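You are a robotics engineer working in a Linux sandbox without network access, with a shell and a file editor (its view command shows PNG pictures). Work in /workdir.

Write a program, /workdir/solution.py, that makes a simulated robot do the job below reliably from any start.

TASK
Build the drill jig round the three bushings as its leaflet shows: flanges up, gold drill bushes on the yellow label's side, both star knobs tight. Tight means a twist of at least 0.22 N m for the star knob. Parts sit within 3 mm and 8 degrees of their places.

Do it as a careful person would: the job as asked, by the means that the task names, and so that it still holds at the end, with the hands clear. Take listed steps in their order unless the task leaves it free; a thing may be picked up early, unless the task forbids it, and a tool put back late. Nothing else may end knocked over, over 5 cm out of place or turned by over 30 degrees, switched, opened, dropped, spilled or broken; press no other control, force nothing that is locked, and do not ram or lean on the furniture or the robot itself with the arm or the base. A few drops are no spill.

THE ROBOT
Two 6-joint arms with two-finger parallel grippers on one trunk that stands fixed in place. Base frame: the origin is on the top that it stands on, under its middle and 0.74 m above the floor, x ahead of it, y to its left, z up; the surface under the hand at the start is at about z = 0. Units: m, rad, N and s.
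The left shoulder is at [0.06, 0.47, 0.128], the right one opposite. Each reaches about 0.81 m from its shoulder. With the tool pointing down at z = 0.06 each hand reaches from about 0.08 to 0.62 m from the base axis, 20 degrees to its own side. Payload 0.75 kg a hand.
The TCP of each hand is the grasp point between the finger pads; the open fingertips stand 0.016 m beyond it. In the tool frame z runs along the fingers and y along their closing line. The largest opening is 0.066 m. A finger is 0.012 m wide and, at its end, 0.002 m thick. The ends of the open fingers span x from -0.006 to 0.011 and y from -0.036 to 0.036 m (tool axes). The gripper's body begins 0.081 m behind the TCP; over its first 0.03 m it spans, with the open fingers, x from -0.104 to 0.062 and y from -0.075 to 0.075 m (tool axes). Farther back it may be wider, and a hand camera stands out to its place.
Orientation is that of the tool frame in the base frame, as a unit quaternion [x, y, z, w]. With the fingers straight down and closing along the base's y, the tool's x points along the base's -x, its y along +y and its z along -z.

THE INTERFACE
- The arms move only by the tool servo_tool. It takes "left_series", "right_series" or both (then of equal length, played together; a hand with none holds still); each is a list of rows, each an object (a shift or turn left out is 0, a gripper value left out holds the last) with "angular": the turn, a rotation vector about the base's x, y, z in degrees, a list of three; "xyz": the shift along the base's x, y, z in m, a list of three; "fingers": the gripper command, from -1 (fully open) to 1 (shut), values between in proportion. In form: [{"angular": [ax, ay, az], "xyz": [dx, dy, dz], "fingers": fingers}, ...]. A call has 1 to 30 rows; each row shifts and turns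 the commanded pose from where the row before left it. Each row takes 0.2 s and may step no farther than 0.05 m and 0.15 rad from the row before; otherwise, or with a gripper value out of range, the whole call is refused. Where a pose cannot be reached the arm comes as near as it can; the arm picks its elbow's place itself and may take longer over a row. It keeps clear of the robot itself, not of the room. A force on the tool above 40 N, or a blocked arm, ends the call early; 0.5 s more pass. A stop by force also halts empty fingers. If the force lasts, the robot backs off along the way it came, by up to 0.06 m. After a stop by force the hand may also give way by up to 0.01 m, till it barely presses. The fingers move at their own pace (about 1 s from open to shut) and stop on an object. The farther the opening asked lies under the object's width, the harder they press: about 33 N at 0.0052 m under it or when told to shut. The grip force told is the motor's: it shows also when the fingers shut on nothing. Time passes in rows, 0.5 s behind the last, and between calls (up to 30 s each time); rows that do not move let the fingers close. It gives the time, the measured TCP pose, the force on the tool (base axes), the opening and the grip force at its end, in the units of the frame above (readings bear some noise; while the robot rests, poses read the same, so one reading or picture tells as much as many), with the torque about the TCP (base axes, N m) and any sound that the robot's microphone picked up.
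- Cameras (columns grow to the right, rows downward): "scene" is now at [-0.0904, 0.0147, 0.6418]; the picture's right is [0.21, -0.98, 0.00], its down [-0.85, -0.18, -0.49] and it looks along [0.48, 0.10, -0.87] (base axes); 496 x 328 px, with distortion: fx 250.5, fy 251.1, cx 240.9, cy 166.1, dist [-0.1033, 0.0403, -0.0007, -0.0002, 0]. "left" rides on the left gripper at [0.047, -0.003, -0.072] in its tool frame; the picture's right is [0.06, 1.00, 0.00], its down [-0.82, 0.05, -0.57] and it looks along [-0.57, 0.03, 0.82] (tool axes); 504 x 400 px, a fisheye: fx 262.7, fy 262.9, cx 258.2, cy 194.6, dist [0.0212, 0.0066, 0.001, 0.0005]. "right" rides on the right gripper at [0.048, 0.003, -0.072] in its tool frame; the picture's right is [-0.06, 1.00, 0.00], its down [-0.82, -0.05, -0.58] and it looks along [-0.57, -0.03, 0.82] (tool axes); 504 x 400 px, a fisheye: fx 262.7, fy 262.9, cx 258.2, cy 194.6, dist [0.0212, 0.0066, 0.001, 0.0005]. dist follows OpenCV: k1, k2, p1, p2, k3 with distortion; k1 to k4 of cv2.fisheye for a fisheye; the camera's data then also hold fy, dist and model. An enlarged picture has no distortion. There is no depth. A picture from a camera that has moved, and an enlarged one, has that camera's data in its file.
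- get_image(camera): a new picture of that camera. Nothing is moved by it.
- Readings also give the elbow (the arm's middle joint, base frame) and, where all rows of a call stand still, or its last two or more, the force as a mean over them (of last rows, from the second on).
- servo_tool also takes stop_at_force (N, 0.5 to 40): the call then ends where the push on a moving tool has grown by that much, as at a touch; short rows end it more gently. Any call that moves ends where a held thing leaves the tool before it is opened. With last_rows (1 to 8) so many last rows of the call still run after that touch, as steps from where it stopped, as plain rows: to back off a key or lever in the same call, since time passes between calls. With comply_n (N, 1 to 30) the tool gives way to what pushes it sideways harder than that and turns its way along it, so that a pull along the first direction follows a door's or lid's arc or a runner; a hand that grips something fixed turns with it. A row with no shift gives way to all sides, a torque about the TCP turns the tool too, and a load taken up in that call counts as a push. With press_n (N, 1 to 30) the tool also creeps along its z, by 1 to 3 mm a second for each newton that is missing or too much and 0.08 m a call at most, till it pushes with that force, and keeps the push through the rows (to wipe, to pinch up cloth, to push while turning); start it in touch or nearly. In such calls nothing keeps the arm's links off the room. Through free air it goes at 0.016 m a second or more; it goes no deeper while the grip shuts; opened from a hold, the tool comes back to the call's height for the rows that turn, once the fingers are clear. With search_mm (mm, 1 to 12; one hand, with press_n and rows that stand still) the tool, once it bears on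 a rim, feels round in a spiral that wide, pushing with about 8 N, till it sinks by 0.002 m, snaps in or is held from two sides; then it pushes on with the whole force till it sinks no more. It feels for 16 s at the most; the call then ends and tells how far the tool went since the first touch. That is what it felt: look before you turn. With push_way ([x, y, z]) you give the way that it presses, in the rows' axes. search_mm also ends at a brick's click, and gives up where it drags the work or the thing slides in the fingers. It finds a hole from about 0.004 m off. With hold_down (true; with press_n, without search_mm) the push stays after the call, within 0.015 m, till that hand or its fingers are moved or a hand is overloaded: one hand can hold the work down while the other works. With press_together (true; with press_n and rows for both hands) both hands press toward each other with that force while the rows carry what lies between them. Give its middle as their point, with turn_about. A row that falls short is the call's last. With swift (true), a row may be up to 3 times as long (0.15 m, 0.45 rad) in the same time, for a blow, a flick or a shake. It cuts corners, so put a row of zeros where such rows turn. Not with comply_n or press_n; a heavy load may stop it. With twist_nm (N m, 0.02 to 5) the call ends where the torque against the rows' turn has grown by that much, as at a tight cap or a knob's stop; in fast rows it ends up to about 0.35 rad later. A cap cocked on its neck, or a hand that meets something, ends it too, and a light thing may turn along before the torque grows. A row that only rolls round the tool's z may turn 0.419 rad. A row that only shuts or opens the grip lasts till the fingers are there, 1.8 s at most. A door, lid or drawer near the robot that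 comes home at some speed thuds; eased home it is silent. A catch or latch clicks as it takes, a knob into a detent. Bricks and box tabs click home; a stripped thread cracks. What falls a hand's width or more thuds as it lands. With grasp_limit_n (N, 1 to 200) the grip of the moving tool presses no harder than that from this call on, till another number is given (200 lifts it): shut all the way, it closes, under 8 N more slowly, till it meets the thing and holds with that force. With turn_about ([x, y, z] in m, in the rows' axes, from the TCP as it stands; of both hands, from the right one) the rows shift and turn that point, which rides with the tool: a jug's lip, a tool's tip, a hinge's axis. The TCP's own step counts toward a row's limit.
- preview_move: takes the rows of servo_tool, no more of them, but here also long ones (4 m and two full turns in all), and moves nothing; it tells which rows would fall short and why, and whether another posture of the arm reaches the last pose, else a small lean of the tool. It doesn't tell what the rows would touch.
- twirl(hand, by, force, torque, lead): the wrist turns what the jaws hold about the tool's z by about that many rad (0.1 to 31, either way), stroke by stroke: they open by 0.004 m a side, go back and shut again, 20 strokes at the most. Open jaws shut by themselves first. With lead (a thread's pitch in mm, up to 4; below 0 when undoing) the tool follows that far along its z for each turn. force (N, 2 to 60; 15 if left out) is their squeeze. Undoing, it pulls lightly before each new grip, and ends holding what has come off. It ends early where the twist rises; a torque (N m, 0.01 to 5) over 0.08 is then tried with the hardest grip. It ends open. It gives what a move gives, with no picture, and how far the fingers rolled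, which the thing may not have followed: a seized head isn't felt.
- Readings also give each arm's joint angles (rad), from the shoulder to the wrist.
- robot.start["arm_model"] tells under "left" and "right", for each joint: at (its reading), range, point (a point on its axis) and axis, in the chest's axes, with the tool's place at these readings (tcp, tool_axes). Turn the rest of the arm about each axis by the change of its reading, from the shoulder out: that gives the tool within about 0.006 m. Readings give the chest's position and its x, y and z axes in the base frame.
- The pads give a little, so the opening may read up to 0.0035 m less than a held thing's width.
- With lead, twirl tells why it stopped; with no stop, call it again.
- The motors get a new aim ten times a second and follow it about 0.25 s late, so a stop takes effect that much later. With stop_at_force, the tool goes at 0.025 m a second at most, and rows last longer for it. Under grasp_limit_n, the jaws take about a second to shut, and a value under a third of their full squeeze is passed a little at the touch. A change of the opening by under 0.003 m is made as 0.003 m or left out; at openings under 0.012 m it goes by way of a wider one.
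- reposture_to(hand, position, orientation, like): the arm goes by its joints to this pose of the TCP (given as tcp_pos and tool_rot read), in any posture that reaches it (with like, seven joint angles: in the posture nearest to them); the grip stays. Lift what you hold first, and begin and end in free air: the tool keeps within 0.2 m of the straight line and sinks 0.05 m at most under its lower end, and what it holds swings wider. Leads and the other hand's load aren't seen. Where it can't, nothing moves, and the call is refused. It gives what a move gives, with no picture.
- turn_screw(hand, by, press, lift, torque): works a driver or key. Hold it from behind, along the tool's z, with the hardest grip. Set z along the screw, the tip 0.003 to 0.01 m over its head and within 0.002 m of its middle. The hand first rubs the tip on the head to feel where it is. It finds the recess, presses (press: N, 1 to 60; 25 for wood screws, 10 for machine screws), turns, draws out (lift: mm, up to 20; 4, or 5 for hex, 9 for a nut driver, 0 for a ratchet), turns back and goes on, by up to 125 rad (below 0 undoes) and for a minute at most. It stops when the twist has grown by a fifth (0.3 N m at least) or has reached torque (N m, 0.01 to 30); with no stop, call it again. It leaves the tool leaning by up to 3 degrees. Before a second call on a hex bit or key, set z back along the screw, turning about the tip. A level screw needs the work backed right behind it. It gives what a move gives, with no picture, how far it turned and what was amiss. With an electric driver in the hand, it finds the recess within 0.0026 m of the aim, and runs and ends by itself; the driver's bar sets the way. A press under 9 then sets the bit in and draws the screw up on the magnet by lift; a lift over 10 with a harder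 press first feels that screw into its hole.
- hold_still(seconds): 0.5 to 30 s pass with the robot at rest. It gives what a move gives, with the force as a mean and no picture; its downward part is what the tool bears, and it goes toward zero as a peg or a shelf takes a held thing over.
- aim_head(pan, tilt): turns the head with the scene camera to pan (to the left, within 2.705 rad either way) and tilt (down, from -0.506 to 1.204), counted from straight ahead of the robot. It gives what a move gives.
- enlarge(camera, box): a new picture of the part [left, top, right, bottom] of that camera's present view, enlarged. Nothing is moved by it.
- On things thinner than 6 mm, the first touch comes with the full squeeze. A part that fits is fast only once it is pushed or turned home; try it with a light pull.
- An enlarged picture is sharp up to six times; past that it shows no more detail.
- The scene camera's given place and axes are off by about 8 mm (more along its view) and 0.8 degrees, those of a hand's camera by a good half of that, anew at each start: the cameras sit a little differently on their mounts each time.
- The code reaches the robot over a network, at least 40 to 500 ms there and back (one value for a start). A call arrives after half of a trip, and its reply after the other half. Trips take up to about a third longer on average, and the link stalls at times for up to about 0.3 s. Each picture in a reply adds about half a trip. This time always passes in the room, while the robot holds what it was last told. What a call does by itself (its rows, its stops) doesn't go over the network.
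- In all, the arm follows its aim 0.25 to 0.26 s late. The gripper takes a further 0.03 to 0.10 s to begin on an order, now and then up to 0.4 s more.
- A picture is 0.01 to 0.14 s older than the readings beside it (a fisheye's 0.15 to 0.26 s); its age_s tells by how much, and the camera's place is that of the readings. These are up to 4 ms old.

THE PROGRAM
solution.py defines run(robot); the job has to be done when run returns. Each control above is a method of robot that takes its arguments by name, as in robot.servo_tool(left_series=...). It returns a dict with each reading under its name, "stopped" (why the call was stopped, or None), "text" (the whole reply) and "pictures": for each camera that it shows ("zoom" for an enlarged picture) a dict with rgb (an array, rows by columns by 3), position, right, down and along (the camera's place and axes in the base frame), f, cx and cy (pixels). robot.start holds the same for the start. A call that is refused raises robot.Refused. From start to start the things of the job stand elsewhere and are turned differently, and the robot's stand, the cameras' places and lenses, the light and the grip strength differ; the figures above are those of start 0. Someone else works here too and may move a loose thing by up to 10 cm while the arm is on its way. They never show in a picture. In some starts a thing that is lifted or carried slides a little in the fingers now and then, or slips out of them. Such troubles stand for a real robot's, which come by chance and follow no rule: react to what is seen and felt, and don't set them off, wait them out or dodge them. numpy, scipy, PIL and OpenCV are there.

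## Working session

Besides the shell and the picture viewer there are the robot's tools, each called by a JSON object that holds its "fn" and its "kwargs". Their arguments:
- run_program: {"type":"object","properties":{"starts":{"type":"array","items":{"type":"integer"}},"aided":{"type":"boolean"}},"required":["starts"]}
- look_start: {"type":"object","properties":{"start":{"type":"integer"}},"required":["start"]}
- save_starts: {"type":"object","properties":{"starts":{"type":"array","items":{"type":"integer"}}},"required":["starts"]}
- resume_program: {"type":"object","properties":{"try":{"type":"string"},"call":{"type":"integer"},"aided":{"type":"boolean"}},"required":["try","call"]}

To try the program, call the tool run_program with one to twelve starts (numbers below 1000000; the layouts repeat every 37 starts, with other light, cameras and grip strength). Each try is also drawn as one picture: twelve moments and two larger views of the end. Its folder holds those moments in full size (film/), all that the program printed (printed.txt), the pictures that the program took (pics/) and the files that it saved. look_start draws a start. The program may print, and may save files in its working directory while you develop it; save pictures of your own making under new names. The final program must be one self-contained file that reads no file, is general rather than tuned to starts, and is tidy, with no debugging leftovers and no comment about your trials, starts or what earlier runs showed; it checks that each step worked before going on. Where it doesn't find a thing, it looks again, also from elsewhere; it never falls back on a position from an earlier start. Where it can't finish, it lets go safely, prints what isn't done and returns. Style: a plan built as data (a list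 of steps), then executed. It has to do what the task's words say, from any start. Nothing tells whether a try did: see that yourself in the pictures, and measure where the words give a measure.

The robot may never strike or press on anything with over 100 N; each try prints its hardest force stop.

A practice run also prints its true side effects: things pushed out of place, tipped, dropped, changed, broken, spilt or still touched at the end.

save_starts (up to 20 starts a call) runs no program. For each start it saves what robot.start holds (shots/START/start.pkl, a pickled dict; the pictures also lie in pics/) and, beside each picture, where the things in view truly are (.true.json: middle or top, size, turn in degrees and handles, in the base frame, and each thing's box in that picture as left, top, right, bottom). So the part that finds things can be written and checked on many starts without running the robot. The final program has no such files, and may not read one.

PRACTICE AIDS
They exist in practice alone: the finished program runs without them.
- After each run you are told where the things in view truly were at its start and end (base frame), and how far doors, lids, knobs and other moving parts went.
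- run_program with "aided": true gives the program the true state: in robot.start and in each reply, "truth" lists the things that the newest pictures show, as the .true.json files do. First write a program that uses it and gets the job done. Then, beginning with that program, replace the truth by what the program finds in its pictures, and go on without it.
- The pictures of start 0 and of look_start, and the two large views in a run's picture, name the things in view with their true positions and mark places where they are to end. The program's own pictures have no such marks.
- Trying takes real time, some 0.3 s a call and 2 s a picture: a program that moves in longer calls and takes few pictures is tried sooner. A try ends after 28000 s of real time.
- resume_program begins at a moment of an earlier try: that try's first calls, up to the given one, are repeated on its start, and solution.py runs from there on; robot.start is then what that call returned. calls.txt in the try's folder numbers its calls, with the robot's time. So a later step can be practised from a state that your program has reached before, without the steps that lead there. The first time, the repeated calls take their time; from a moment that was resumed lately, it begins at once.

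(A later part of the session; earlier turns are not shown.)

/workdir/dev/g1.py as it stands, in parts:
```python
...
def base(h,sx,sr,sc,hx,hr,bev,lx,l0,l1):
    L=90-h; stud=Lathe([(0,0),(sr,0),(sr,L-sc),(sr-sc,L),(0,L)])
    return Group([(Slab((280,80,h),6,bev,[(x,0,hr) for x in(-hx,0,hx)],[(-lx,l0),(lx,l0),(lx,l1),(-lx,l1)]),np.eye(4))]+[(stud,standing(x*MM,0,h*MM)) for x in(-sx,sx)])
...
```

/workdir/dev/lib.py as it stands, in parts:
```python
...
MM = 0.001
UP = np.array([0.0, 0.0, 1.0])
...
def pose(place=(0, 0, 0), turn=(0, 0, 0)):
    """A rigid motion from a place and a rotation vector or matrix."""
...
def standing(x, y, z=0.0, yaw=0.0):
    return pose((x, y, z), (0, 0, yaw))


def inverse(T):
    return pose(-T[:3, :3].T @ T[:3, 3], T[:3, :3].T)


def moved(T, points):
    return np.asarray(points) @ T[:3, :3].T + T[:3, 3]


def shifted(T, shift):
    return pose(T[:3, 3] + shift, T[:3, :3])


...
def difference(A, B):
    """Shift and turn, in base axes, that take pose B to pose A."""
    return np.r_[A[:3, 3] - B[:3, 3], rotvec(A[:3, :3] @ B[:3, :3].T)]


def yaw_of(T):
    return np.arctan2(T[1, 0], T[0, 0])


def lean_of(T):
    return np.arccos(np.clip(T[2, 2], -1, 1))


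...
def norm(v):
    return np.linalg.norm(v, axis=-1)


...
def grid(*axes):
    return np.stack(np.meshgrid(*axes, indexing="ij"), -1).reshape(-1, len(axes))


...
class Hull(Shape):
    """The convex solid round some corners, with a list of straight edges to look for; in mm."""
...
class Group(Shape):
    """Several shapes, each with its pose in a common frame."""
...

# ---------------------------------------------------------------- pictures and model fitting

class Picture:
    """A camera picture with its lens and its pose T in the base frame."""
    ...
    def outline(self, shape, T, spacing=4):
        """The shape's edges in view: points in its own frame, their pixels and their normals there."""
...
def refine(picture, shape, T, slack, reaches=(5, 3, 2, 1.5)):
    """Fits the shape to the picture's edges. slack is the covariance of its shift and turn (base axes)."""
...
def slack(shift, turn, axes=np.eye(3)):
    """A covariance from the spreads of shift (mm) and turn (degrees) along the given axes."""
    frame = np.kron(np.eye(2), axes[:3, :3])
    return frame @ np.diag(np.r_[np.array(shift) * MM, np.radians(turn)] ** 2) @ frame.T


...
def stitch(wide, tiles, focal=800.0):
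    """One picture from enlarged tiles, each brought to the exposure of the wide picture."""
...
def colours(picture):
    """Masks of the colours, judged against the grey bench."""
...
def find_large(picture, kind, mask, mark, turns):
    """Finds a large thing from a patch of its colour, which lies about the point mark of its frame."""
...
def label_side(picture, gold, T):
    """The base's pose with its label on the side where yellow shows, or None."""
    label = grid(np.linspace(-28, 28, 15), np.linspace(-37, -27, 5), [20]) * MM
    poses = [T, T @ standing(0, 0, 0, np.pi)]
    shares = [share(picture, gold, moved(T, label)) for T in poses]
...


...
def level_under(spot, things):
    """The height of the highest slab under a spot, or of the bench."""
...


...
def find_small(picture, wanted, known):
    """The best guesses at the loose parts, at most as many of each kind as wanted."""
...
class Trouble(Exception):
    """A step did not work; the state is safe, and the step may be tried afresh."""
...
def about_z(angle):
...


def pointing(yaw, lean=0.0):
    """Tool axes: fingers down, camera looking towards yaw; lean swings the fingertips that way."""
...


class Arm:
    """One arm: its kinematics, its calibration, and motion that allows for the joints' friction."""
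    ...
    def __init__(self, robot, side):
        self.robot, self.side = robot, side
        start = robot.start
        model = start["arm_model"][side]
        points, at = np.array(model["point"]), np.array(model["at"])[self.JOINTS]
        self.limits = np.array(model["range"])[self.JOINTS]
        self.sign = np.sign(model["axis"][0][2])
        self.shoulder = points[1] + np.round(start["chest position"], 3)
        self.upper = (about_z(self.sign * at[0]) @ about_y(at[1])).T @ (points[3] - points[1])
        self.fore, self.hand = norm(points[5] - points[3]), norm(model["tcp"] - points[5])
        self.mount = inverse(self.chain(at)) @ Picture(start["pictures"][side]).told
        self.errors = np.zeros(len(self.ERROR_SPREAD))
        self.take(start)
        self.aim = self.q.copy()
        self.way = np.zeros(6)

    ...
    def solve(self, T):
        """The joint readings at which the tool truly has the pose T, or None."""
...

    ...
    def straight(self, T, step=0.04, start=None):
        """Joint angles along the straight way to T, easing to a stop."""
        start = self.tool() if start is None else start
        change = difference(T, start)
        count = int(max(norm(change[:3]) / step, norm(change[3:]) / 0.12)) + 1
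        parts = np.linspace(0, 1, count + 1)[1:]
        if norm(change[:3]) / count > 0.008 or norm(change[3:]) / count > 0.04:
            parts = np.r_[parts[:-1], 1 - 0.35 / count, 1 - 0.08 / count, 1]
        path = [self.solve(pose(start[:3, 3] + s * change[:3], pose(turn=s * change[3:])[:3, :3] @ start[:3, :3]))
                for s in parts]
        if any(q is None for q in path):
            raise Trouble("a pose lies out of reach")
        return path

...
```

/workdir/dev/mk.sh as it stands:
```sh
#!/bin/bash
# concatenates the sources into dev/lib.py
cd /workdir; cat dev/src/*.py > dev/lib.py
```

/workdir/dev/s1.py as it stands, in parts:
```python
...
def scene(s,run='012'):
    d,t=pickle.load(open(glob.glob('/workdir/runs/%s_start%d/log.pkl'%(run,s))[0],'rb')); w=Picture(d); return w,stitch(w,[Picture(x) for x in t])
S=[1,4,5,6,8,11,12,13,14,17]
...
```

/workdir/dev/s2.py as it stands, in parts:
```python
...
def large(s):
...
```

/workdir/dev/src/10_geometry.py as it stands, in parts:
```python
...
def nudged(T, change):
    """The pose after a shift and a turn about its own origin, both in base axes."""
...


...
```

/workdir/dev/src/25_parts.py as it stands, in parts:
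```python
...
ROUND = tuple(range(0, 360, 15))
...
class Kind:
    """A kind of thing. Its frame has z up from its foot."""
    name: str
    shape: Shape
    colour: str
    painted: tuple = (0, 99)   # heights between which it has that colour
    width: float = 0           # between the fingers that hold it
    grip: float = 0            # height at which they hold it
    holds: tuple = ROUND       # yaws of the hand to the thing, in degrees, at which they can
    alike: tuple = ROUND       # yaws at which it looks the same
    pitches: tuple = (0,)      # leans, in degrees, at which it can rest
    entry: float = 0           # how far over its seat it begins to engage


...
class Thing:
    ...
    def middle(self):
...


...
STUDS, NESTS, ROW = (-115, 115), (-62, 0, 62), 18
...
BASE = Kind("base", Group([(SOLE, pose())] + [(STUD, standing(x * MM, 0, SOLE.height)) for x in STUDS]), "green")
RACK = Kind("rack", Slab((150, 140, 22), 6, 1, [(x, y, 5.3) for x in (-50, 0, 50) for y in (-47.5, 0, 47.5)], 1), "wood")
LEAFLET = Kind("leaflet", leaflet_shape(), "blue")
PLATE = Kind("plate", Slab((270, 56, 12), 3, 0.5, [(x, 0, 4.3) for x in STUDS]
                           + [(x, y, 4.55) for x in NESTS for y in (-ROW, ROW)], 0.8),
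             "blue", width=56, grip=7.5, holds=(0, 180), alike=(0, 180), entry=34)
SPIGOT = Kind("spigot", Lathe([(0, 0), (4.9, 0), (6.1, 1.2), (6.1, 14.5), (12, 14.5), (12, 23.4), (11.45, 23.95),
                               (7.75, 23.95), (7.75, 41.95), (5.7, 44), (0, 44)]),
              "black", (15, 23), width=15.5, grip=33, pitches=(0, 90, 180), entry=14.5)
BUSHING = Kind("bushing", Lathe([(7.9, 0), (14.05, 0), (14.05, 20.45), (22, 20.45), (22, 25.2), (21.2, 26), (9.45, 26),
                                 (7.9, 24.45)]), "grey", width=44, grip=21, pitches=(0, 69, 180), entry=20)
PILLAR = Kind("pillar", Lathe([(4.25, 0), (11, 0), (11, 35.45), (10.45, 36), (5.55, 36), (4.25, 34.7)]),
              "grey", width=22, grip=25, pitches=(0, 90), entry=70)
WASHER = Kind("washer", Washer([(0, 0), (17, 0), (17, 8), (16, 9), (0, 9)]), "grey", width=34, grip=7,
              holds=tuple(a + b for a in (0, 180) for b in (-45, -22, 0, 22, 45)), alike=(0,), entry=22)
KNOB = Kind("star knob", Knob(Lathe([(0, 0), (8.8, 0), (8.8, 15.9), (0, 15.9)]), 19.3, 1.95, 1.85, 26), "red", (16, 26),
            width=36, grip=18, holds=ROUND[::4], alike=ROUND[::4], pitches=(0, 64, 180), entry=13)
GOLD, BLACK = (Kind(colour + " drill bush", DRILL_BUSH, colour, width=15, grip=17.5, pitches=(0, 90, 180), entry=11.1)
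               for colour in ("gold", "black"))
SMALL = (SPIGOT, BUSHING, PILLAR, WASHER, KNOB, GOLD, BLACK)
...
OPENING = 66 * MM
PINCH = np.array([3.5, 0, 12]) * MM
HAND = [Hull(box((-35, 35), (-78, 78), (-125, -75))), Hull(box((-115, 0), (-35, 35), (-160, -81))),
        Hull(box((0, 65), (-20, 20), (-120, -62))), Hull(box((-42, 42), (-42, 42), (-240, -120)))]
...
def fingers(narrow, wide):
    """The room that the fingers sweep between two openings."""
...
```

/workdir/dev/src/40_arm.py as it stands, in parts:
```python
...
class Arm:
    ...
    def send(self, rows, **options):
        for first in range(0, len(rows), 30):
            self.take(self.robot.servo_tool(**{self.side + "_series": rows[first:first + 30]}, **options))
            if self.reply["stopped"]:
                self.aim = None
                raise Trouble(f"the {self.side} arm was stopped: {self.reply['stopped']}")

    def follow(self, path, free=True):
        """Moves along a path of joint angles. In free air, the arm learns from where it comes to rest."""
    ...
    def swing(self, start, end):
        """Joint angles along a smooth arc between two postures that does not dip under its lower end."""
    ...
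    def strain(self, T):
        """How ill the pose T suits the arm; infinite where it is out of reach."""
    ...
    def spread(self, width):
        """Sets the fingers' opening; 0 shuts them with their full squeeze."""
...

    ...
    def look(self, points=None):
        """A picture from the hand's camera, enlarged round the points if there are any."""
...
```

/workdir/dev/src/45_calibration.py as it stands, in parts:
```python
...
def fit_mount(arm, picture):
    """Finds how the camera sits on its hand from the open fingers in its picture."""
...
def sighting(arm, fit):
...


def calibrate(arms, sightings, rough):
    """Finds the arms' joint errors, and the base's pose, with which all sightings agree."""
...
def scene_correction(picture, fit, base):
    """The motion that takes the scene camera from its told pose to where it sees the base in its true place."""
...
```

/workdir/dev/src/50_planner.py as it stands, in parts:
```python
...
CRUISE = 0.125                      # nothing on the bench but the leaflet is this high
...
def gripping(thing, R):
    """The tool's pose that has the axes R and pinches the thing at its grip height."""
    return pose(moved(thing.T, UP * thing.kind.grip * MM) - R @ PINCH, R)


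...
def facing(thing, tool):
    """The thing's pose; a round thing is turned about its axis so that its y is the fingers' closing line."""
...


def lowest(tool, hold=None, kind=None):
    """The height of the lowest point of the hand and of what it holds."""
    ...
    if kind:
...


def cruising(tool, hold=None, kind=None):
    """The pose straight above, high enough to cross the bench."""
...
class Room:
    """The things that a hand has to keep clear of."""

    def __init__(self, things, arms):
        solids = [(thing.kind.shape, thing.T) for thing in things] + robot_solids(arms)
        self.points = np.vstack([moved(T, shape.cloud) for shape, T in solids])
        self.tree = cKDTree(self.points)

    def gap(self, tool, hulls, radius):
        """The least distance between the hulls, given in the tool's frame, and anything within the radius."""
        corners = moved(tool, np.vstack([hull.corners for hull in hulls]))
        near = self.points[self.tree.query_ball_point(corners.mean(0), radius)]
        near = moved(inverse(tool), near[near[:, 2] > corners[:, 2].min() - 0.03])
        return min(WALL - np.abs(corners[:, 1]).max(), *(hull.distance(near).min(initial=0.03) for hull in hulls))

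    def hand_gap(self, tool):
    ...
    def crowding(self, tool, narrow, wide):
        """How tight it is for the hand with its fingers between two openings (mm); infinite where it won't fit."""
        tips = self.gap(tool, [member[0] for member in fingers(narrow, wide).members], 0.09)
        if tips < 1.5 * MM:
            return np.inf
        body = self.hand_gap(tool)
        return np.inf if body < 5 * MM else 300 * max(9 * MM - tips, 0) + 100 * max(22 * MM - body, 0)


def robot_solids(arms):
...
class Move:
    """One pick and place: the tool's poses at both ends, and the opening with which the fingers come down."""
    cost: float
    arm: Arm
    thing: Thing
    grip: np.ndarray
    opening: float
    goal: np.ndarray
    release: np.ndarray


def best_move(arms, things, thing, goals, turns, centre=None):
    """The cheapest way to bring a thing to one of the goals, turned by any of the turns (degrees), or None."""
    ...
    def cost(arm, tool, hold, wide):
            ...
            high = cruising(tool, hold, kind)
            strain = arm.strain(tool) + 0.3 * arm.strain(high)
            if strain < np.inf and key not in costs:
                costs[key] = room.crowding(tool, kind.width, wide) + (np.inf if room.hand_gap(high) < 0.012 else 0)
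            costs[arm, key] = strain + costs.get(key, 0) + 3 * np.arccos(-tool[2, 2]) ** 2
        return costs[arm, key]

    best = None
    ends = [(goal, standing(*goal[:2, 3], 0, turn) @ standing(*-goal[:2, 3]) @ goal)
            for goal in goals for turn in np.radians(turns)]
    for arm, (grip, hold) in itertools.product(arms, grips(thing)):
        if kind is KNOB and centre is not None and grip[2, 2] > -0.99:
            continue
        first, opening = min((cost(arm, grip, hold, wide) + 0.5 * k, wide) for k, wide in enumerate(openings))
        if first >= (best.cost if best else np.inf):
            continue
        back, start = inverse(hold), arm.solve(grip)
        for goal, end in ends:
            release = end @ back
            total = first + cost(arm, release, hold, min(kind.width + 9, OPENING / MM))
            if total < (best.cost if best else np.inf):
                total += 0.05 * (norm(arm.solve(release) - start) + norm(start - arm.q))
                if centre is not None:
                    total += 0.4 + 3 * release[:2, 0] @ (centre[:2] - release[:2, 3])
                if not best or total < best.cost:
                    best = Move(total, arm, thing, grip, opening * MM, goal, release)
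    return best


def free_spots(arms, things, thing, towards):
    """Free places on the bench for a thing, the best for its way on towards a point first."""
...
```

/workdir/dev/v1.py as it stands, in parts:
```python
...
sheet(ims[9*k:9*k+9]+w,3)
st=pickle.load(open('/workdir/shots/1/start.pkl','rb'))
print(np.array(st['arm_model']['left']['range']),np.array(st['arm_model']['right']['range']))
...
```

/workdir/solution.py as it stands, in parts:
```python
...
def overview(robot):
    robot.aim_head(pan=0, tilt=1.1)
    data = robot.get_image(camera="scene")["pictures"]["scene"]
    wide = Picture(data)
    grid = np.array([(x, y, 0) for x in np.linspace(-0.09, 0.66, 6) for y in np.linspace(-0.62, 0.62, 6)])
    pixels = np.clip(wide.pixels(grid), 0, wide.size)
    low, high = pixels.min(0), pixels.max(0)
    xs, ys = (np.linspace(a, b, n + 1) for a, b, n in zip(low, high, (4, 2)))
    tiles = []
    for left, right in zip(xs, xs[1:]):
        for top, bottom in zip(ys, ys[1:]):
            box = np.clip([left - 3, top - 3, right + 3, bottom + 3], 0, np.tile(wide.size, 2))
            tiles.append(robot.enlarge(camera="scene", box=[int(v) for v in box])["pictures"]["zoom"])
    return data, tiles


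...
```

```bash
cd /workdir/dev; python3 - <<'E'
s=open('src/25_parts.py').read()
s=s.replace('''    holds: tuple = ROUND ''','''    pinch: tuple = (3.5, 0, 12)  # where in the tool's frame that point then lies
    holds: tuple = ROUND ''').replace("PINCH = np.array([3.5, 0, 12]) * MM\n","").replace("width=36, grip=18, holds","width=36, grip=21, pinch=(0, 0, 7), holds")
open('src/25_parts.py','w').write(s)
s=open('src/50_planner.py').read()
s=s.replace("R @ PINCH, R)","R @ thing.kind.pinch * MM, R)")
s=s.replace('''    release: np.ndarray

''','''    release: np.ndarray
    hold: np.ndarray

''').replace("opening * MM, goal, release)","opening * MM, goal, release, hold)")
open('src/50_planner.py','w').write(s)
E
cat > src/60_job.py <<'E'


# ---------------------------------------------------------------- the plan

@dataclass(frozen=True)
class Step:
    """Parts of one kind go to their seats, given as x, y, z (mm) and yaw (degrees) in the base's frame."""
    kind: Kind
    seats: tuple


PLAN = [
    Step(SPIGOT, tuple((x, 0, 5.5, 0) for x in NESTS)),
    Step(BUSHING, tuple((x, 0, 29.5, 0) for x in NESTS)),
    Step(PILLAR, tuple((x, 0, 20, 0) for x in STUDS)),
    Step(PLATE, ((0, 0, 56, 0),)),
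    Step(WASHER, tuple((x, 0, 68, -90) for x in STUDS)),
    Step(KNOB, tuple((x, 0, 77, 0) for x in STUDS)),
    Step(GOLD, tuple((x, -ROW, 56.9, 0) for x in NESTS)),
    Step(BLACK, tuple((x, ROW, 56.9, 0) for x in NESTS)),
]


def seat_pose(seat):
    return standing(*np.array(seat[:3]) * MM, np.radians(seat[3]))


def level(T, z=0.0):
    return standing(*T[:2, 3], z, yaw_of(T))


# ---------------------------------------------------------------- the job

class Job:
    """What is known of the bench, and the skills that carry out the plan."""

    def __init__(self, robot):
        self.robot = robot
        self.arms = [Arm(robot, side) for side in ("left", "right")]
        self.scene_correction = pose()
        self.base = None
        self.fixtures, self.loose, self.fitted = [], [], []

    def things(self):
        fitted = [Thing(kind, self.base.T @ seat_pose(seat)) for kind, seat in self.fitted]
        return [self.base] + self.fixtures + self.loose + fitted

    def jig(self):
        return Group([(BASE.shape, pose())] + [(kind.shape, seat_pose(seat)) for kind, seat in self.fitted])

    # ---- getting about

    def travel(self, arm, T):
        """Lifts the hand, crosses the bench clear of everything tall, and ends over T or at it."""
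        load = (arm.hold, arm.held.kind) if arm.held else ()
        path = arm.straight(cruising(arm.tool(), *load)) if lowest(arm.tool(), *load) < CRUISE - 0.01 else [arm.q]
        end = arm.solve(cruising(T, *load))
        if end is None:
            raise Trouble("a pose lies out of reach")
        room = Room(self.fixtures, self.arms)
        hulls = HAND + [member[0] for member in arm.fingers().members]
        if arm.held:
            hulls.append(Hull(moved(arm.hold, arm.held.kind.shape.bounds) / MM))
        routes = [[end]]
        for x, y, z in ((0.28, 0.2, 0.18), (0.22, 0.12, 0.25), (0.3, 0.35, 0.25)):
            via = arm.solve(pose((x, np.sign(arm.shoulder[1]) * y, z), pointing(0)))
            routes.append([np.r_[via[:5], (path[-1][5] + end[5]) / 2], end])
        ways = []
        for route in routes:
            way = [q for a, b in zip([path[-1]] + route, route) for q in arm.swing(a, b)]
            ways.append((min(room.gap(arm.tool(q), hulls, 0.25) for q in way[::2]), way))
            if ways[-1][0] > 0.02:
                break
        arm.follow(path + max(ways, key=lambda way: way[0])[1])

    def park(self, arm):
        T = pose((0.33, arm.shoulder[1], 0.26), pointing(0))
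        if norm(difference(arm.tool(), T)[:3]) > 0.03:
            self.travel(arm, T)

    def make_way_for(self, arm):
        for other in self.arms:
            if other is not arm:
                self.park(other)

    # ---- looking round

    def overview(self):
        """The scene camera's picture of the bench, and a sharper one stitched from enlargements."""
        def take(data):
            picture = Picture(data)
            picture.T = self.scene_correction @ picture.told
            return picture

        wide = take(self.robot.get_image(camera="scene")["pictures"]["scene"])
        pixels = np.clip(wide.pixels(grid(np.linspace(-0.09, 0.66, 6), np.linspace(-0.62, 0.62, 6), [0])), 0, wide.size)
        xs, ys = (np.linspace(a, b, n + 1) for a, b, n in zip(pixels.min(0), pixels.max(0), (4, 2)))
        tiles = []
        for (left, right), (top, bottom) in itertools.product(zip(xs, xs[1:]), zip(ys, ys[1:])):
            corners = np.clip([left - 3, top - 3, right + 3, bottom + 3], 0, np.tile(wide.size, 2))
            tiles.append(take(self.robot.enlarge(camera="scene", box=[int(v) for v in corners])["pictures"]["zoom"]))
        return wide, stitch(wide, tiles)

    def find_base(self, sharp):
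        masks = colours(sharp)
        fit = find_large(sharp, BASE, masks["green"], (0, 0, 0.015), (0,))
        T = label_side(sharp, masks["gold"], fit.T)
        if fit.support < 0.45 or T is None:
            raise Trouble("the base was not found")
        return refine(sharp, BASE.shape, T, slack((5, 5, 6), (1, 1, 1)))

    def find_fixtures(self, wide, sharp):
        fits = {LEAFLET: find_large(wide, LEAFLET, colours(wide)["blue"], (0.027, -0.103, 0.044), (np.pi / 2, -np.pi / 2)),
                RACK: find_large(sharp, RACK, colours(sharp)["wood"], (0, 0, 0.015), (0, np.pi / 2))}
        self.fixtures = [Thing(kind, level(fit.T)) for kind, fit in fits.items() if fit.support > 0.5]

    def find_loose(self, sharp):
        wanted = {step.kind: len(step.seats) - sum(kind is step.kind for kind, _ in self.fitted) for step in PLAN}
        self.loose = []
        if wanted[PLATE]:
            fit = find_large(sharp, PLATE, colours(sharp)["blue"], (0, 0, 0.01), (0,))
            if fit.support > 0.55:
                self.loose = [Thing(PLATE, level(fit.T))]
        sharp.blockers = robot_solids(self.arms) + [(t.kind.shape, t.T) for t in self.fixtures if t.kind is LEAFLET]
        self.loose += find_small(sharp, wanted, self.things())[0]

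    def viewpoints(self, arm, count):
        """Widely differing poses from which the hand's camera sees the base."""
        room, poses = Room(self.things(), self.arms), []
        for yaw, lean, x, distance in itertools.product(np.radians(ROUND[::2]), (-0.35, 0, 0.25), (-0.05, 0.05), (0.25, 0.3)):
            R = pointing(yaw, lean)
            tool = pose(moved(self.base.T, (x, 0, 0.02)) - R @ moved(arm.mount, UP * distance), R)
            if lowest(tool) > CRUISE and arm.strain(tool) < 0.5 and room.hand_gap(tool) >= 0.03:
                poses.append(tool)
        if not poses:
            return []
        angles = np.array([arm.solve(tool) for tool in poses]) * [2, 2, 2, 2, 2, 0.7]
        chosen = [np.argmin([abs(yaw_of(tool) % (2 * np.pi) - np.pi) + norm(tool[:2, 2]) for tool in poses])]
        while len(chosen) < count:
            chosen.append(norm(angles[:, None] - angles[chosen]).min(1).argmax())
        return [poses[k] for k in chosen[:1] + sorted(chosen[1:], key=lambda k: angles[k, 5])]

    def get_ready(self):
        """Finds the base, calibrates both arms and all cameras on it, and then finds the parts."""
        for arm in self.arms:
            arm.spread(OPENING)
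            self.park(arm)
        self.robot.aim_head(pan=0, tilt=1.1)
        wide, sharp = self.overview()
        seen = self.find_base(sharp)
        self.base = Thing(BASE, level(seen.T))
        self.find_fixtures(wide, sharp)
        sightings, rough = [], self.base.T
        for arm in self.arms:
            mounted, count = False, 0
            for tool in self.viewpoints(arm, 5):
                self.travel(arm, tool)
                picture = arm.look()
                mounted = mounted or fit_mount(arm, picture)
                guesses = [nudged(self.base.T, (0, 0, z, 0, 0, turn))
                           for z in (-0.012, 0, 0.012) for turn in np.arange(-0.09, 0.1, 0.03)]
                fit = locate(picture, BASE.shape, guesses, 0.045, slack((10, 10, 10), (2, 2, 2)))
                if mounted and fit.support > 0.5:
                    sightings.append(sighting(arm, fit))
                    self.base.T, count = calibrate(self.arms, sightings, rough), count + 1
            self.park(arm)
            if count < 3:
                raise Trouble(f"the {arm.side} hand's camera did not find the base")
        self.scene_correction = scene_correction(sharp, seen, self.base.T) @ self.scene_correction
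        wide.T = sharp.T = self.scene_correction @ wide.told
        self.find_fixtures(wide, sharp)
        self.find_loose(sharp)

    def survey(self):
        for arm in self.arms:
            self.park(arm)
        wide, sharp = self.overview()
        self.find_loose(sharp)

    def sight_jig(self, arm, reach):
        """Where the hand's camera sees the jig."""
        picture = arm.look()
        if arm.held:
            picture.blockers.append((arm.held.kind.shape, arm.tool() @ arm.hold))
        turns = np.arange(-0.03, 0.031, 0.015) if reach > 0.01 else [0]
        fit = locate(picture, self.jig(), [nudged(self.base.T, (0, 0, 0, 0, 0, turn)) for turn in turns],
                     reach, slack((3, 3, 2), (0.4, 0.4, 1)))
        if fit.support < 0.35:
            raise Trouble("the jig is not where it was")
        self.base.T = level(fit.T)
        return fit.T

    def sight_held(self, arm):
        """Measures how the held thing sits in the fingers."""
        shape, T = arm.held.kind.shape, arm.tool() @ arm.hold
        picture = arm.look(None if arm.held.kind is PLATE else moved(T, shape.middle + 1.2 * (shape.bounds - shape.middle)))
        tool = arm.tool()
        guesses = [tool @ shifted(arm.hold, UP * z * MM) for z in (-3, 0, 3)]
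        fit = locate(picture, shape, guesses, 0.005, slack((2, 0.5, 2), (1, 2, 2), tool))
        if fit.support < 0.3:
            raise Trouble(f"the {arm.held.kind.name} is not in the fingers")
        arm.hold = inverse(tool) @ fit.T

    # ---- handling

    def pick(self, move):
        arm, thing, kind = move.arm, move.thing, move.thing.kind
        self.make_way_for(arm)
        arm.spread(max(move.opening, 0.05))
        over = move.grip @ pose(-UP * (0.06 if kind is not PLATE else 0.09))
        self.travel(arm, over)
        arm.move(over)
        around = thing.middle + (kind.shape.high[0] + 0.012) * grid((-1, 1), (-1, 1), (-0.5, 0.5))
        picture = arm.look(None if kind is PLATE else around)
        turns = np.radians([0] if kind.alike is ROUND and lean_of(thing.T) < 0.2 else [-10, -5, 0, 5, 10])
        fit = locate(picture, kind.shape, [nudged(thing.T, (0, 0, z, 0, 0, turn)) for turn in turns for z in (-0.003, 0.003)],
                     0.018, slack((4, 4, 2), (0.4, 0.4, 4)))
        if fit.support < 0.35:
            raise Trouble(f"the {kind.name} is not where it was")
        turn = difference(fit.T, thing.T)[5] * (len(turns) > 1)
        thing.T = pose(fit.T[:3, 3], about_z(turn) @ thing.T[:3, :3])
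        grip = gripping(thing, about_z(turn) @ move.grip[:3, :3])
        if abs(arm.width - move.opening) > 0.004:
            arm.spread(move.opening)
        arm.move(grip @ pose(-UP * 0.025))
        arm.move(grip, 0.01)
        for _ in range(2):
            if norm(difference(arm.tool(), grip)[:3]) > 1.3 * MM:
                arm.move(grip)
        hold = inverse(arm.tool()) @ facing(thing, arm.tool())
        arm.spread(0)
        if abs(arm.width - (kind.width - 1.5) * MM) > 4.5 * MM:
            raise Trouble(f"the fingers missed the {kind.name}")
        arm.held, arm.hold = thing, shifted(hold, [0, -moved(hold, UP * kind.grip * MM)[1], 0])
        self.loose.remove(thing)
        arm.move(shifted(arm.tool(), UP * 0.025), 0.012)

    def let_go(self, arm):
        arm.spread(min(arm.width + 0.011, OPENING))
        arm.held = None
        arm.move(shifted(arm.tool(), UP * 0.03), 0.012)

    def set_down(self, move):
        """Stands the held thing on the bench."""
        arm, thing = move.arm, move.arm.held
        T = move.release @ move.hold
        self.travel(arm, T @ inverse(arm.hold))
        self.sight_held(arm)
        tool = T @ inverse(arm.hold)
        arm.move(shifted(tool, UP * 0.02))
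        arm.move(shifted(tool, UP * 0.004), 0.008)
        arm.move(shifted(tool, -UP * 0.003), 0.003, free=False)
        thing.T = shifted(T, (arm.tool() @ arm.hold - T)[:3, 3] * [1, 1, 0])
        self.loose.append(thing)
        self.let_go(arm)

    def line_up(self, arm, at, entry):
        """Creeps down to just over the entry, till the held thing is centred there."""
        for attempt in range(5):
            for height in (8, 5, 3, 1.8)[min(attempt, 1):]:
                arm.move(at(entry + height * MM), 0.01)
            error = difference(arm.tool() @ arm.hold, at(entry) @ arm.hold)
            if norm(error[:2]) + abs(error[5]) * 0.115 * (arm.held.kind is PLATE) < (0.6 + 0.1 * attempt) * MM:
                return

    def fit(self, move, seat):
        """Brings the held part to its seat and lowers it home."""
        arm, kind = move.arm, move.thing.kind
        place, entry = seat_pose(seat) @ inverse(move.goal) @ move.release @ move.hold, kind.entry * MM
        jig = self.base.T

        def at(height):
            return jig @ shifted(place, UP * height) @ inverse(arm.hold)

        def height():
            return (inverse(jig @ place) @ arm.tool() @ arm.hold)[2, 3]

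        aside = self.base.T[:3, 1] * 0.065 * np.sign(self.base.T[:3, 1] @ (arm.shoulder - jig[:3, 3])) * (kind is PLATE)
        self.travel(arm, shifted(at(entry + 0.02), aside))
        jig = self.sight_jig(arm, 0.025)
        self.sight_held(arm)
        if kind is not PLATE:
            arm.move(at(entry + 0.02))
            jig = self.sight_jig(arm, 0.005)
        else:
            arm.move(at(entry + 0.02))
        self.line_up(arm, at, entry)
        arm.move(at(entry - 0.008), 0.003, free=False)
        if kind is KNOB:
            return self.tighten(arm, seat)
        if height() > entry - 0.004:
            raise Trouble(f"the {kind.name} did not enter")
        arm.follow(arm.straight(at(-0.002), 0.006, at(entry - 0.008)), free=False)
        if height() > 0.0025:
            raise Trouble(f"the {kind.name} did not go home")
        self.fitted.append((kind, seat))
        self.let_go(arm)

    def tighten(self, arm, seat):
        for _ in range(5):
            arm.take(self.robot.twirl(hand=arm.side, by=31, force=20, torque=0.35, lead=1.25))
            if arm.reply["stopped"]:
                break
        arm.aim = None
        self.fitted.append((KNOB, seat))
        self.let_go(arm)

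    def put_aside(self, thing, goals, centre):
        """Moves a thing to a free place, upright, from which it can go on to one of the goals."""
        towards = goals[0][:3, 3] if goals else thing.middle
        for spot in free_spots(self.arms, self.things(), thing, towards):
            there = Thing(thing.kind, standing(*spot))
            move = best_move(self.arms, self.things(), thing, [there.T], ROUND)
            others = [other for other in self.things() if other is not thing]
            if move and (not goals or best_move(self.arms, others, there, goals, thing.kind.alike, centre)):
                self.pick(move)
                self.set_down(move)
                return True
        return False

    def advance(self, step):
        """Does the next thing that the step needs."""
        kind, centre = step.kind, self.base.T[:3, 3]
        seats = [seat for seat in step.seats if (kind, seat) not in self.fitted]
        goals = [self.base.T @ seat_pose(seat) for seat in seats]
        parts = [thing for thing in self.loose if thing.kind is kind]
        if not parts:
            raise Trouble(f"no {kind.name} was found")
        if kind is PLATE:
            riders = [thing for thing in self.loose if thing is not parts[0] and level_under(thing.middle, parts) > 0]
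            if riders and self.put_aside(riders[0], [], centre):
                return
        moves = [best_move(self.arms, self.things(), part, goals, kind.alike, centre)
                 for part in parts if lean_of(part.T) < 0.2]
        move = min(filter(None, moves), key=lambda move: move.cost, default=None)
        if move:
            self.pick(move)
            self.fit(move, next(seat for seat, goal in zip(seats, goals) if goal is move.goal))
        elif not any(self.put_aside(part, goals, centre) for part in parts):
            raise Trouble(f"no {kind.name} can be reached")

    def recover(self):
        raise SystemExit

    def carry_out(self, step):
        while any((step.kind, seat) not in self.fitted for seat in step.seats):
            self.advance(step)


def run(robot):
    job = Job(robot)
    job.get_ready()
    for step in PLAN:
        job.carry_out(step)
    for arm in job.arms:
        job.park(arm)
E
cat > dbg.py <<'E'


# ======== development only
import pickle, time, traceback, os
np.set_printoptions(precision=2, suppress=True, linewidth=200)
_LOG = open("log.txt", "w"); _J = []; _N = [0]; _CALL = [0]
def log(*a):
    print("[%d]" % _CALL[0], *a, file=_LOG, flush=True)
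def _draw(pic, items, name):
    im = np.ascontiguousarray(pic.rgb[..., ::-1]).copy()
    for shape, T in items:
        for u in pic.outline(shape, T, 6)[1]:
            cv2.circle(im, tuple(np.round(u * 8).astype(int)), 6, (0, 255, 0), -1, cv2.LINE_AA, 3)
    cv2.putText(im, name, (4, 16), 0, .5, (255, 0, 255), 1)
    cv2.imwrite("o%04d.jpg" % _CALL[0], im, [1, 88])
_locate = locate
def locate(picture, shape, guesses, reach, doubt):
    fit = _locate(picture, shape, guesses, reach, doubt)
    who = traceback.extract_stack(limit=2)[0].name
    d = difference(fit.T, guesses[len(guesses) // 2])
    log("   see", who, "sup %.2f n %d" % (fit.support, fit.count), "d", d[:3] * 1e3, np.degrees(d[3:]))
    _draw(picture, [(shape, fit.T)], "%d %s %.2f" % (_CALL[0], who, fit.support))
    return fit
def _wrap(cls, name, before=None, after=None):
    f = getattr(cls, name)
    def g(self, *a, **k):
        if before: before(self, *a, **k)
        r = f(self, *a, **k)
        if after: after(self, *a, **k)
        return r
    setattr(cls, name, g)
def _moved(self, T, step=0, free=True):
    d = difference(self.tool() @ (self.hold if self.held else pose()), T @ (self.hold if self.held else pose()))
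    log("      move z %.1f" % (T[2, 3] * 1e3), "err", d[:3] * 1e3, np.degrees(d[3:]), "F", np.array(self.reply[self.side + "_force"]).round())
_wrap(Arm, "move", after=_moved)
_wrap(Arm, "spread", after=lambda s, w: log("      spread %.1f -> %.1f" % (w * 1e3, s.width * 1e3), s.reply[s.side + "_finger_force"]))
def _mv(m):
    return "%s %s at %s lean %.2f yaw %.0f -> %s yaw %.0f cost %.2f open %.0f" % (m.arm.side, m.thing.kind.name, m.thing.middle * 1e3, np.arcsin(np.clip(m.grip[2, 0], -1, 1)), np.degrees(yaw_of(m.grip)), m.release[:3, 3] * 1e3, np.degrees(yaw_of(m.release)), m.cost, m.opening * 1e3)
_wrap(Job, "pick", before=lambda s, m: log("PICK t=%.0f" % s.arms[0].reply["clock"], _mv(m)))
_wrap(Job, "fit", before=lambda s, m, seat: log(" FIT", seat))
_wrap(Job, "set_down", before=lambda s, m: log(" SETDOWN"))
_wrap(Job, "let_go", before=lambda s, a: log("  release at", (inverse(s.base.T) @ a.tool() @ a.hold)[:3, 3] * 1e3 if a.held else None, "F", np.array(a.reply[a.side + "_force"]).round()))
_wrap(Job, "sight_held", after=lambda s, a: log("   hold", moved(a.hold, UP * a.held.kind.grip * MM) * 1e3, "axis", np.degrees(a.hold[:2, 2])))
_wrap(Job, "find_loose", after=lambda s, p: (_draw(p, [(t.kind.shape, t.T) for t in s.things()], "survey"), log("LOOSE", len(s.loose), "; ".join("%s %s %.0f %.2f" % (t.kind.name[:5], (t.middle * 1e3).round(), np.degrees(lean_of(t.T)), t.score) for t in s.loose))))
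_wrap(Job, "get_ready", after=lambda s: log("READY base", s.base.T[:2, 3] * 1e3, np.degrees(yaw_of(s.base.T)), [a.errors * 1e3 for a in s.arms]))
_wrap(Job, "__init__", after=lambda s, r: _J.append(s))
def _state(job):
    kinds = [BASE, RACK, LEAFLET, PLATE, *SMALL]; th = lambda t: t and (kinds.index(t.kind), t.T, t.score)
    return dict(base=th(job.base), fixtures=[th(t) for t in job.fixtures], loose=[th(t) for t in job.loose], fitted=[(kinds.index(k), s) for k, s in job.fitted], corr=job.scene_correction,
                arms=[dict(errors=a.errors, mount=a.mount, bias=a.bias, way=a.way, aim=a.aim, shoulder=a.shoulder, upper=a.upper) for a in job.arms])
def _restore(job, st):
    kinds = [BASE, RACK, LEAFLET, PLATE, *SMALL]; th = lambda t: Thing(kinds[t[0]], t[1], t[2])
    job.base = th(st["base"]); job.fixtures = [th(t) for t in st["fixtures"]]; job.loose = [th(t) for t in st["loose"]]
    job.fitted = [(kinds[k], s) for k, s in st["fitted"]]; job.scene_correction = st["corr"]
    for a, d in zip(job.arms, st["arms"]): a.__dict__.update(d)
_wrap(Job, "advance", before=lambda s, step: (log("STATE"), pickle.dump(_state(s), open("st%04d.pkl" % _CALL[0], "wb"))))
class _Robot:
    def __init__(self, r): self._r = r
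    def __getattr__(self, name):
        f = getattr(self._r, name)
        if name in ("start", "Refused"): return f
        def g(**k):
            _CALL[0] += 1
            try: r = f(**k)
            except self._r.Refused as e:
                log("REFUSED", name, e); raise
            extra = [l for l in r["text"].split("\n") if l and not l.startswith(("clock", "left_", "right_", "chest", "head pan"))]
            if r.get("stopped") or (extra and name not in ("get_image", "enlarge")): log("     ", name, "stopped:", r.get("stopped"), extra)
            return r
        return g
_run = run
def run(robot):
    r = _Robot(robot); t0 = time.time()
    if RESUME:
        class R2(_Robot):
            start = dict(robot.start)
        st0 = pickle.loads(bytes.fromhex(RESUME[1])); R2.start.update(st0); r = R2(robot)
        def ready(job):
            _restore(job, pickle.loads(bytes.fromhex(RESUME[0]))); _CALL[0] = RESUME[2]
        Job.get_ready = ready
    try:
        _run(r)
    except BaseException as e:
        log(traceback.format_exc()[-1500:]); print("EXC", repr(e))
    j = _J[-1]
    log("END fitted", len(j.fitted), "real %.0f s" % (time.time() - t0)); print("fitted", len(j.fitted), "real %.0f s" % (time.time() - t0))
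E
cat > build.py <<'E'
#!/usr/bin/env python3
# builds solution.py with the debug hooks; optional: run folder and call number to resume from
import sys,glob,pickle,os
os.system('bash /workdir/dev/mk.sh')
s=open('/workdir/dev/lib.py').read()+open('/workdir/dev/dbg.py').read()
res=None
if len(sys.argv)>2:
    d=glob.glob('/workdir/runs/'+sys.argv[1]+'*')[0]; n=int(sys.argv[2])
    import json,numpy as np
    st0=pickle.load(open('/workdir/shots/1/start.pkl','rb'))
    pics={}
    for h in('left','right'):
        p=json.load(open(d+'/pics/000_%s.json'%h)); p['rgb']=np.zeros((400,504,3),np.uint8)[:1,:1].repeat(400,0).repeat(504,1); pics[h]=p
    res=(open(d+'/st%04d.pkl'%n,'rb').read().hex(),pickle.dumps({'pictures':pics,'arm_model':st0['arm_model']}).hex(),n)
s+='\nRESUME = %r\n'%(res,)
if os.path.exists('/workdir/dev/extra.py'): s+=open('/workdir/dev/extra.py').read()
open('/workdir/solution.py','w').write(s); compile(s,'s','exec')
E
python3 build.py; cat > p1.py <<'E'
from s2 import *
class R: pass
s=int(sys.argv[1]); r=R(); r.start=pickle.load(open('/workdir/shots/%d/start.pkl'%s,'rb')); j=Job(r)
p,C,K=large(s); j.base=Thing(BASE,level(K[0].T)); j.fixtures=[Thing(k.kind,level(k.T)) for k in K[2:]]; j.find_loose(p)
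for a in j.arms: print([ (T[:3,3].round(2),round(np.degrees(yaw_of(T)))) for T in j.viewpoints(a,5)])
def pick(m): print('%.1fs'%(time.time()-t0),m.arm.side,m.thing.kind.name,m.thing.middle.round(3),'lean %.2f'%np.arcsin(m.grip[2,0]),'->',m.release[:3,3].round(3),'cost %.2f'%m.cost); j.loose.remove(m.thing); m.arm.q=m.arm.solve(m.release)
def fit(m,seat): j.fitted.append((m.thing.kind,seat))
def set_down(m): m.thing.T=m.release@m.hold; j.loose.append(m.thing); print('    set down')
j.pick,j.fit,j.set_down=pick,fit,set_down; t0=time.time()
for st in PLAN: j.carry_out(st)
E
python3 p1.py 1
```

```text
[(array([0.21, 0.02, 0.15]), 180), (array([0.38, 0.08, 0.15]), -30), (array([0.29, 0.29, 0.16]), 90), (array([0.3 , 0.07, 0.18]), 90), (array([0.15, 0.2 , 0.16]), 150)]
[(array([0.21, 0.03, 0.15]), 180), (array([0.35, 0.04, 0.18]), 30), (array([ 0.3 , -0.14,  0.16]), -90), (array([ 0.3 , -0.07,  0.15]), -90), (array([ 0.17, -0.05,  0.16]), -150)]
6.7s left spigot [0.206 0.096 0.022] lean -0.00 -> [0.298 0.135 0.051] cost 0.33
8.8s right spigot [ 0.001 -0.261  0.022] lean -0.00 -> [0.31  0.019 0.051] cost 0.93
9.7s right spigot [ 0.258 -0.328  0.012] lean 0.65 -> [ 0.215 -0.025  0.043] cost 7.79
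    set down
10.0s left spigot [ 0.22  -0.02   0.022] lean -0.00 -> [0.305 0.074 0.051] cost 0.47
19.6s left bushing [0.281 0.266 0.013] lean -0.00 -> [0.297 0.135 0.062] cost 0.30
24.7s left bushing [0.195 0.16  0.013] lean -0.00 -> [0.312 0.019 0.062] cost 0.40
27.2s left bushing [-0.042  0.185  0.013] lean -0.00 -> [0.304 0.08  0.063] cost 0.55
32.2s left pillar [0.084 0.246 0.018] lean -0.00 -> [0.289 0.188 0.057] cost 0.80
32.9s left pillar [0.222 0.549 0.018] lean 0.25 -> [ 0.32  -0.031  0.056] cost 1.31
32.9s left plate [0.124 0.08  0.006] lean -0.00 -> [0.304 0.074 0.076] cost 1.49
33.3s left washer [0.379 0.463 0.005] lean -0.00 -> [0.288 0.188 0.087] cost 2.45
33.5s left washer [0.194 0.374 0.005] lean 0.25 -> [ 0.312 -0.035  0.086] cost 4.41
33.6s right star knob [ 0.439 -0.272  0.013] lean -0.00 -> [ 0.318 -0.037  0.105] cost 0.27
33.9s right star knob [ 0.015 -0.119  0.013] lean -0.25 -> [0.142 0.019 0.028] cost 0.50
    set down
34.0s left star knob [0.14  0.02  0.013] lean -0.00 -> [0.29  0.191 0.105] cost 0.18
46.4s left gold drill bush [ 0.112 -0.079  0.01 ] lean -0.00 -> [0.33  0.021 0.086] cost 2.87
48.1s right gold drill bush [ 0.07  -0.203  0.011] lean 0.25 -> [0.321 0.073 0.085] cost 3.87
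48.6s right gold drill bush [ 0.276 -0.242  0.011] lean 0.50 -> [0.313 0.132 0.083] cost 7.83
57.4s right black drill bush [ 0.34  -0.222  0.011] lean -0.00 -> [0.294 0.017 0.086] cost 2.64
59.1s right black drill bush [ 0.386 -0.263  0.011] lean 0.25 -> [0.288 0.069 0.085] cost 3.44/workdir/dev/lib.py:1124: RuntimeWarning: invalid value encountered in arccos
  costs[arm, key] = strain + costs.get(key, 0) + 3 * np.arccos(-tool[2, 2]) ** 2
Traceback (most recent call last):
  File "/workdir/dev/p1.py", line 10, in <module>
    for st in PLAN: j.carry_out(st)
                    ~~~~~~~~~~~^^^^
  File "/workdir/dev/lib.py", line 1509, in carry_out
    self.advance(step)
    ~~~~~~~~~~~~^^^^^^
  File "/workdir/dev/lib.py", line 1502, in advance
    raise Trouble(f"no {kind.name} can be reached")
lib.Trouble: no black drill bush can be reached
```

```bash
cd /workdir/dev; python3 - <<'E'
s=open('src/50_planner.py').read()
s=s.replace("3 * np.arccos(-tool[2, 2]) ** 2","6 * (1 + tool[2, 2])")
s=s.replace('''    def gap(self, tool, hulls, radius):
        """The least distance between the hulls, given in the tool's frame, and anything within the radius."""''','''    def gap(self, tool, hulls, radius, under=0.03):
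        """The least distance between hulls in the tool's frame and anything near, down to so far under them."""''')
s=s.replace("corners[:, 2].min() - 0.03])","corners[:, 2].min() - under])").replace("fingers(narrow, wide).members], 0.09)","fingers(narrow, wide).members], 0.09, -0.5 * MM)")
s=s.replace('''    ends = [(goal, standing(*goal[:2, 3], 0, turn) @ standing(*-goal[:2, 3]) @ goal)
            for goal in goals for turn in np.radians(turns)]
''','''    ends = [(goal, nudged(goal, (0, 0, 0, 0, 0, turn))) for goal in goals for turn in np.radians(turns)]
''')
s=s.replace('''            costs[arm, key] = strain + costs.get(key, 0) + 6 * (1 + tool[2, 2])
''','''            costs[arm, key] = strain + costs.get(key, 0) + 6 * (1 + tool[2, 2]), arm.solve(tool)
''')
i=s.index("        first, opening = min("); j=s.index("    return best\n")
s=s[:i]+'''        first, opening = min((cost(arm, grip, hold, wide)[0] + 0.5 * k, wide) for k, wide in enumerate(openings))
        if first >= (best.cost if best else np.inf):
            continue
        back, start = inverse(hold), arm.solve(grip)
        for goal, end in ends:
            release = end @ back
            second, finish = cost(arm, release, hold, openings[1])
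            if first + second < (best.cost if best else np.inf):
                total = first + second + 0.05 * (norm(finish - start) + norm(start - arm.q))
                if centre is not None:
                    total += 0.4 + 3 * release[:2, 0] @ (centre[:2] - release[:2, 3])
                if not best or total < best.cost:
                    best = Move(total, arm, thing, grip, opening * MM, goal, release, hold)
'''+s[j:]
open('src/50_planner.py','w').write(s)
E
python3 build.py; wc -l lib.py; python3 p1.py 1 | tail -13
```

```text
1517 lib.py
27.0s left pillar [0.222 0.549 0.018] lean 0.25 -> [ 0.32  -0.031  0.056] cost 1.15
27.1s left plate [0.124 0.08  0.006] lean -0.00 -> [0.304 0.074 0.076] cost 0.57
27.4s left washer [0.379 0.463 0.005] lean -0.00 -> [0.288 0.188 0.087] cost 0.46
27.6s left washer [0.194 0.374 0.005] lean 0.25 -> [ 0.322 -0.032  0.086] cost 0.82
27.7s right star knob [ 0.439 -0.272  0.013] lean -0.00 -> [ 0.318 -0.037  0.105] cost 0.27
28.1s right star knob [ 0.015 -0.119  0.013] lean -0.25 -> [0.142 0.019 0.028] cost 0.50
    set down
28.2s left star knob [0.14  0.02  0.013] lean -0.00 -> [0.29  0.191 0.105] cost 0.20
36.0s right gold drill bush [ 0.112 -0.079  0.01 ] lean -0.25 -> [0.329 0.018 0.087] cost 0.69
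37.8s right gold drill bush [ 0.07  -0.203  0.011] lean 0.25 -> [0.317 0.075 0.085] cost 1.48
38.1s right gold drill bush [ 0.276 -0.242  0.011] lean -0.50 -> [0.313 0.138 0.087] cost 3.89
43.0s right black drill bush [ 0.386 -0.263  0.011] lean -0.00 -> [0.294 0.017 0.086] cost 0.42
44.5s right black drill bush [ 0.34  -0.222  0.011] lean -0.25 -> [0.286 0.075 0.087] cost 0.94Traceback (most recent call last):
  File "/workdir/dev/p1.py", line 10, in <module>
    for st in PLAN: j.carry_out(st)
                    ~~~~~~~~~~~^^^^
  File "/workdir/dev/lib.py", line 1508, in carry_out
    self.advance(step)
    ~~~~~~~~~~~~^^^^^^
  File "/workdir/dev/lib.py", line 1501, in advance
    raise Trouble(f"no {kind.name} can be reached")
lib.Trouble: no black drill bush can be reached
```

{"fn": "run_program", "kwargs": {"starts": [5,13]}}

```text
start 5: the program ran to its end; ended at 21 s after 18 calls; force stops 0; side effects: none; picture: runs/013_start5/film.png
truly, at the start (base frame, m): jig base middle [0.335, -0.02, 0.045], turned -90.0 degrees; locating spigot middle [0.078, -0.12, 0.022], turned 74.0 degrees; undrilled bushing middle [0.457, 0.036, 0.013], turned 101.0 degrees; gold drill bush middle [0.285, -0.448, 0.011], turned 26.0 degrees; black drill bush middle [0.421, -0.353, 0.011], turned -19.0 degrees; locating spigot middle [0.441, -0.1, 0.022], turned -43.0 degrees; undrilled bushing middle [0.206, 0.387, 0.013], turned -57.0 degrees; gold drill bush middle [0.46, -0.314, 0.011], turned 105.0 degrees; black drill bush middle [0.422, -0.263, 0.011], turned 42.0 degrees; locating spigot middle [0.056, -0.291, 0.022], turned 53.0 degrees; undrilled bushing middle [0.186, 0.166, 0.013], turned -12.0 degrees; gold drill bush middle [0.175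, -0.113, 0.011], turned -161.0 degrees; black drill bush middle [0.415, -0.056, 0.011], turned -176.0 degrees; bush plate middle [0.245, -0.061, 0.006], turned -90.0 degrees; spacer pillar middle [0.088, 0.267, 0.018], turned 151.0 degrees; slotted washer middle [0.074, 0.158, 0.005], turned 175.0 degrees
truly, at the end (base frame, m): jig base middle [0.335, -0.02, 0.045], turned -90.0 degrees; locating spigot middle [0.078, -0.12, 0.022], turned 74.0 degrees; undrilled bushing middle [0.457, 0.036, 0.013], turned 101.0 degrees; gold drill bush middle [0.285, -0.448, 0.011], turned 26.0 degrees; black drill bush middle [0.421, -0.353, 0.011], turned -19.0 degrees; locating spigot middle [0.441, -0.1, 0.022], turned -43.0 degrees; undrilled bushing middle [0.206, 0.387, 0.013], turned -57.0 degrees; gold drill bush middle [0.46, -0.314, 0.011], turned 105.0 degrees; black drill bush middle [0.422, -0.263, 0.011], turned 42.0 degrees; locating spigot middle [0.056, -0.291, 0.022], turned 53.0 degrees; undrilled bushing middle [0.186, 0.166, 0.013], turned -12.0 degrees; gold drill bush middle [0.175, -0.113, 0.011], turned -161.0 degrees; black drill bush middle [0.415, -0.056, 0.011], turned -176.0 degrees; bush plate middle [0.245, -0.061, 0.006], turned -90.0 degrees; spacer pillar middle [0.088, 0.267, 0.018], turned 151.0 degrees; slotted washer middle [0.074, 0.158, 0.005], turned 175.0 degrees
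EXC KeyError('left_joint angles')
fitted 0 real 18 s

start 13: the program ran to its end; ended at 17 s after 18 calls; force stops 0; side effects: none; picture: runs/013_start13/film.png
truly, at the start (base frame, m): jig base middle [0.335, 0.08, 0.045], turned -90.0 degrees; locating spigot middle [0.44, -0.199, 0.022], turned -12.0 degrees; undrilled bushing middle [0.482, 0.434, 0.013], turned -156.0 degrees; gold drill bush middle [0.157, 0.108, 0.011], turned -91.0 degrees; black drill bush middle [0.43, -0.013, 0.011], turned 179.0 degrees; locating spigot middle [0.191, -0.277, 0.022], turned 15.0 degrees; undrilled bushing middle [0.147, 0.311, 0.013], turned 72.0 degrees; gold drill bush middle [0.429, -0.265, 0.011], turned 81.0 degrees; black drill bush middle [0.299, -0.343, 0.011], turned -10.0 degrees; locating spigot middle [0.389, -0.092, 0.022], turned 36.0 degrees; undrilled bushing middle [0.547, 0.299, 0.013], turned -155.0 degrees; gold drill bush middle [0.176, -0.015, 0.011], turned -90.0 degrees; black drill bush middle [0.23, -0.089, 0.011], turned -149.0 degrees; bush plate middle [0.23, 0.157, 0.006], turned -85.0 degrees; spacer pillar middle [0.283, 0.463, 0.018], turned -35.0 degrees; slotted washer middle [0.137, 0.093, 0.005], turned -45.0 degrees
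truly, at the end (base frame, m): jig base middle [0.335, 0.08, 0.045], turned -90.0 degrees; locating spigot middle [0.44, -0.199, 0.022], turned -12.0 degrees; undrilled bushing middle [0.482, 0.434, 0.013], turned -156.0 degrees; gold drill bush middle [0.157, 0.108, 0.011], turned -91.0 degrees; black drill bush middle [0.43, -0.013, 0.011], turned 179.0 degrees; locating spigot middle [0.191, -0.277, 0.022], turned 15.0 degrees; undrilled bushing middle [0.147, 0.311, 0.013], turned 72.0 degrees; gold drill bush middle [0.429, -0.265, 0.011], turned 81.0 degrees; black drill bush middle [0.299, -0.343, 0.011], turned -10.0 degrees; locating spigot middle [0.389, -0.092, 0.022], turned 36.0 degrees; undrilled bushing middle [0.547, 0.299, 0.013], turned -155.0 degrees; gold drill bush middle [0.176, -0.015, 0.011], turned -90.0 degrees; black drill bush middle [0.23, -0.089, 0.011], turned -149.0 degrees; bush plate middle [0.23, 0.157, 0.006], turned -85.0 degrees; spacer pillar middle [0.283, 0.463, 0.018], turned -35.0 degrees; slotted washer middle [0.137, 0.093, 0.005], turned -45.0 degrees
EXC KeyError('left_joint angles')
fitted 0 real 16 s
```

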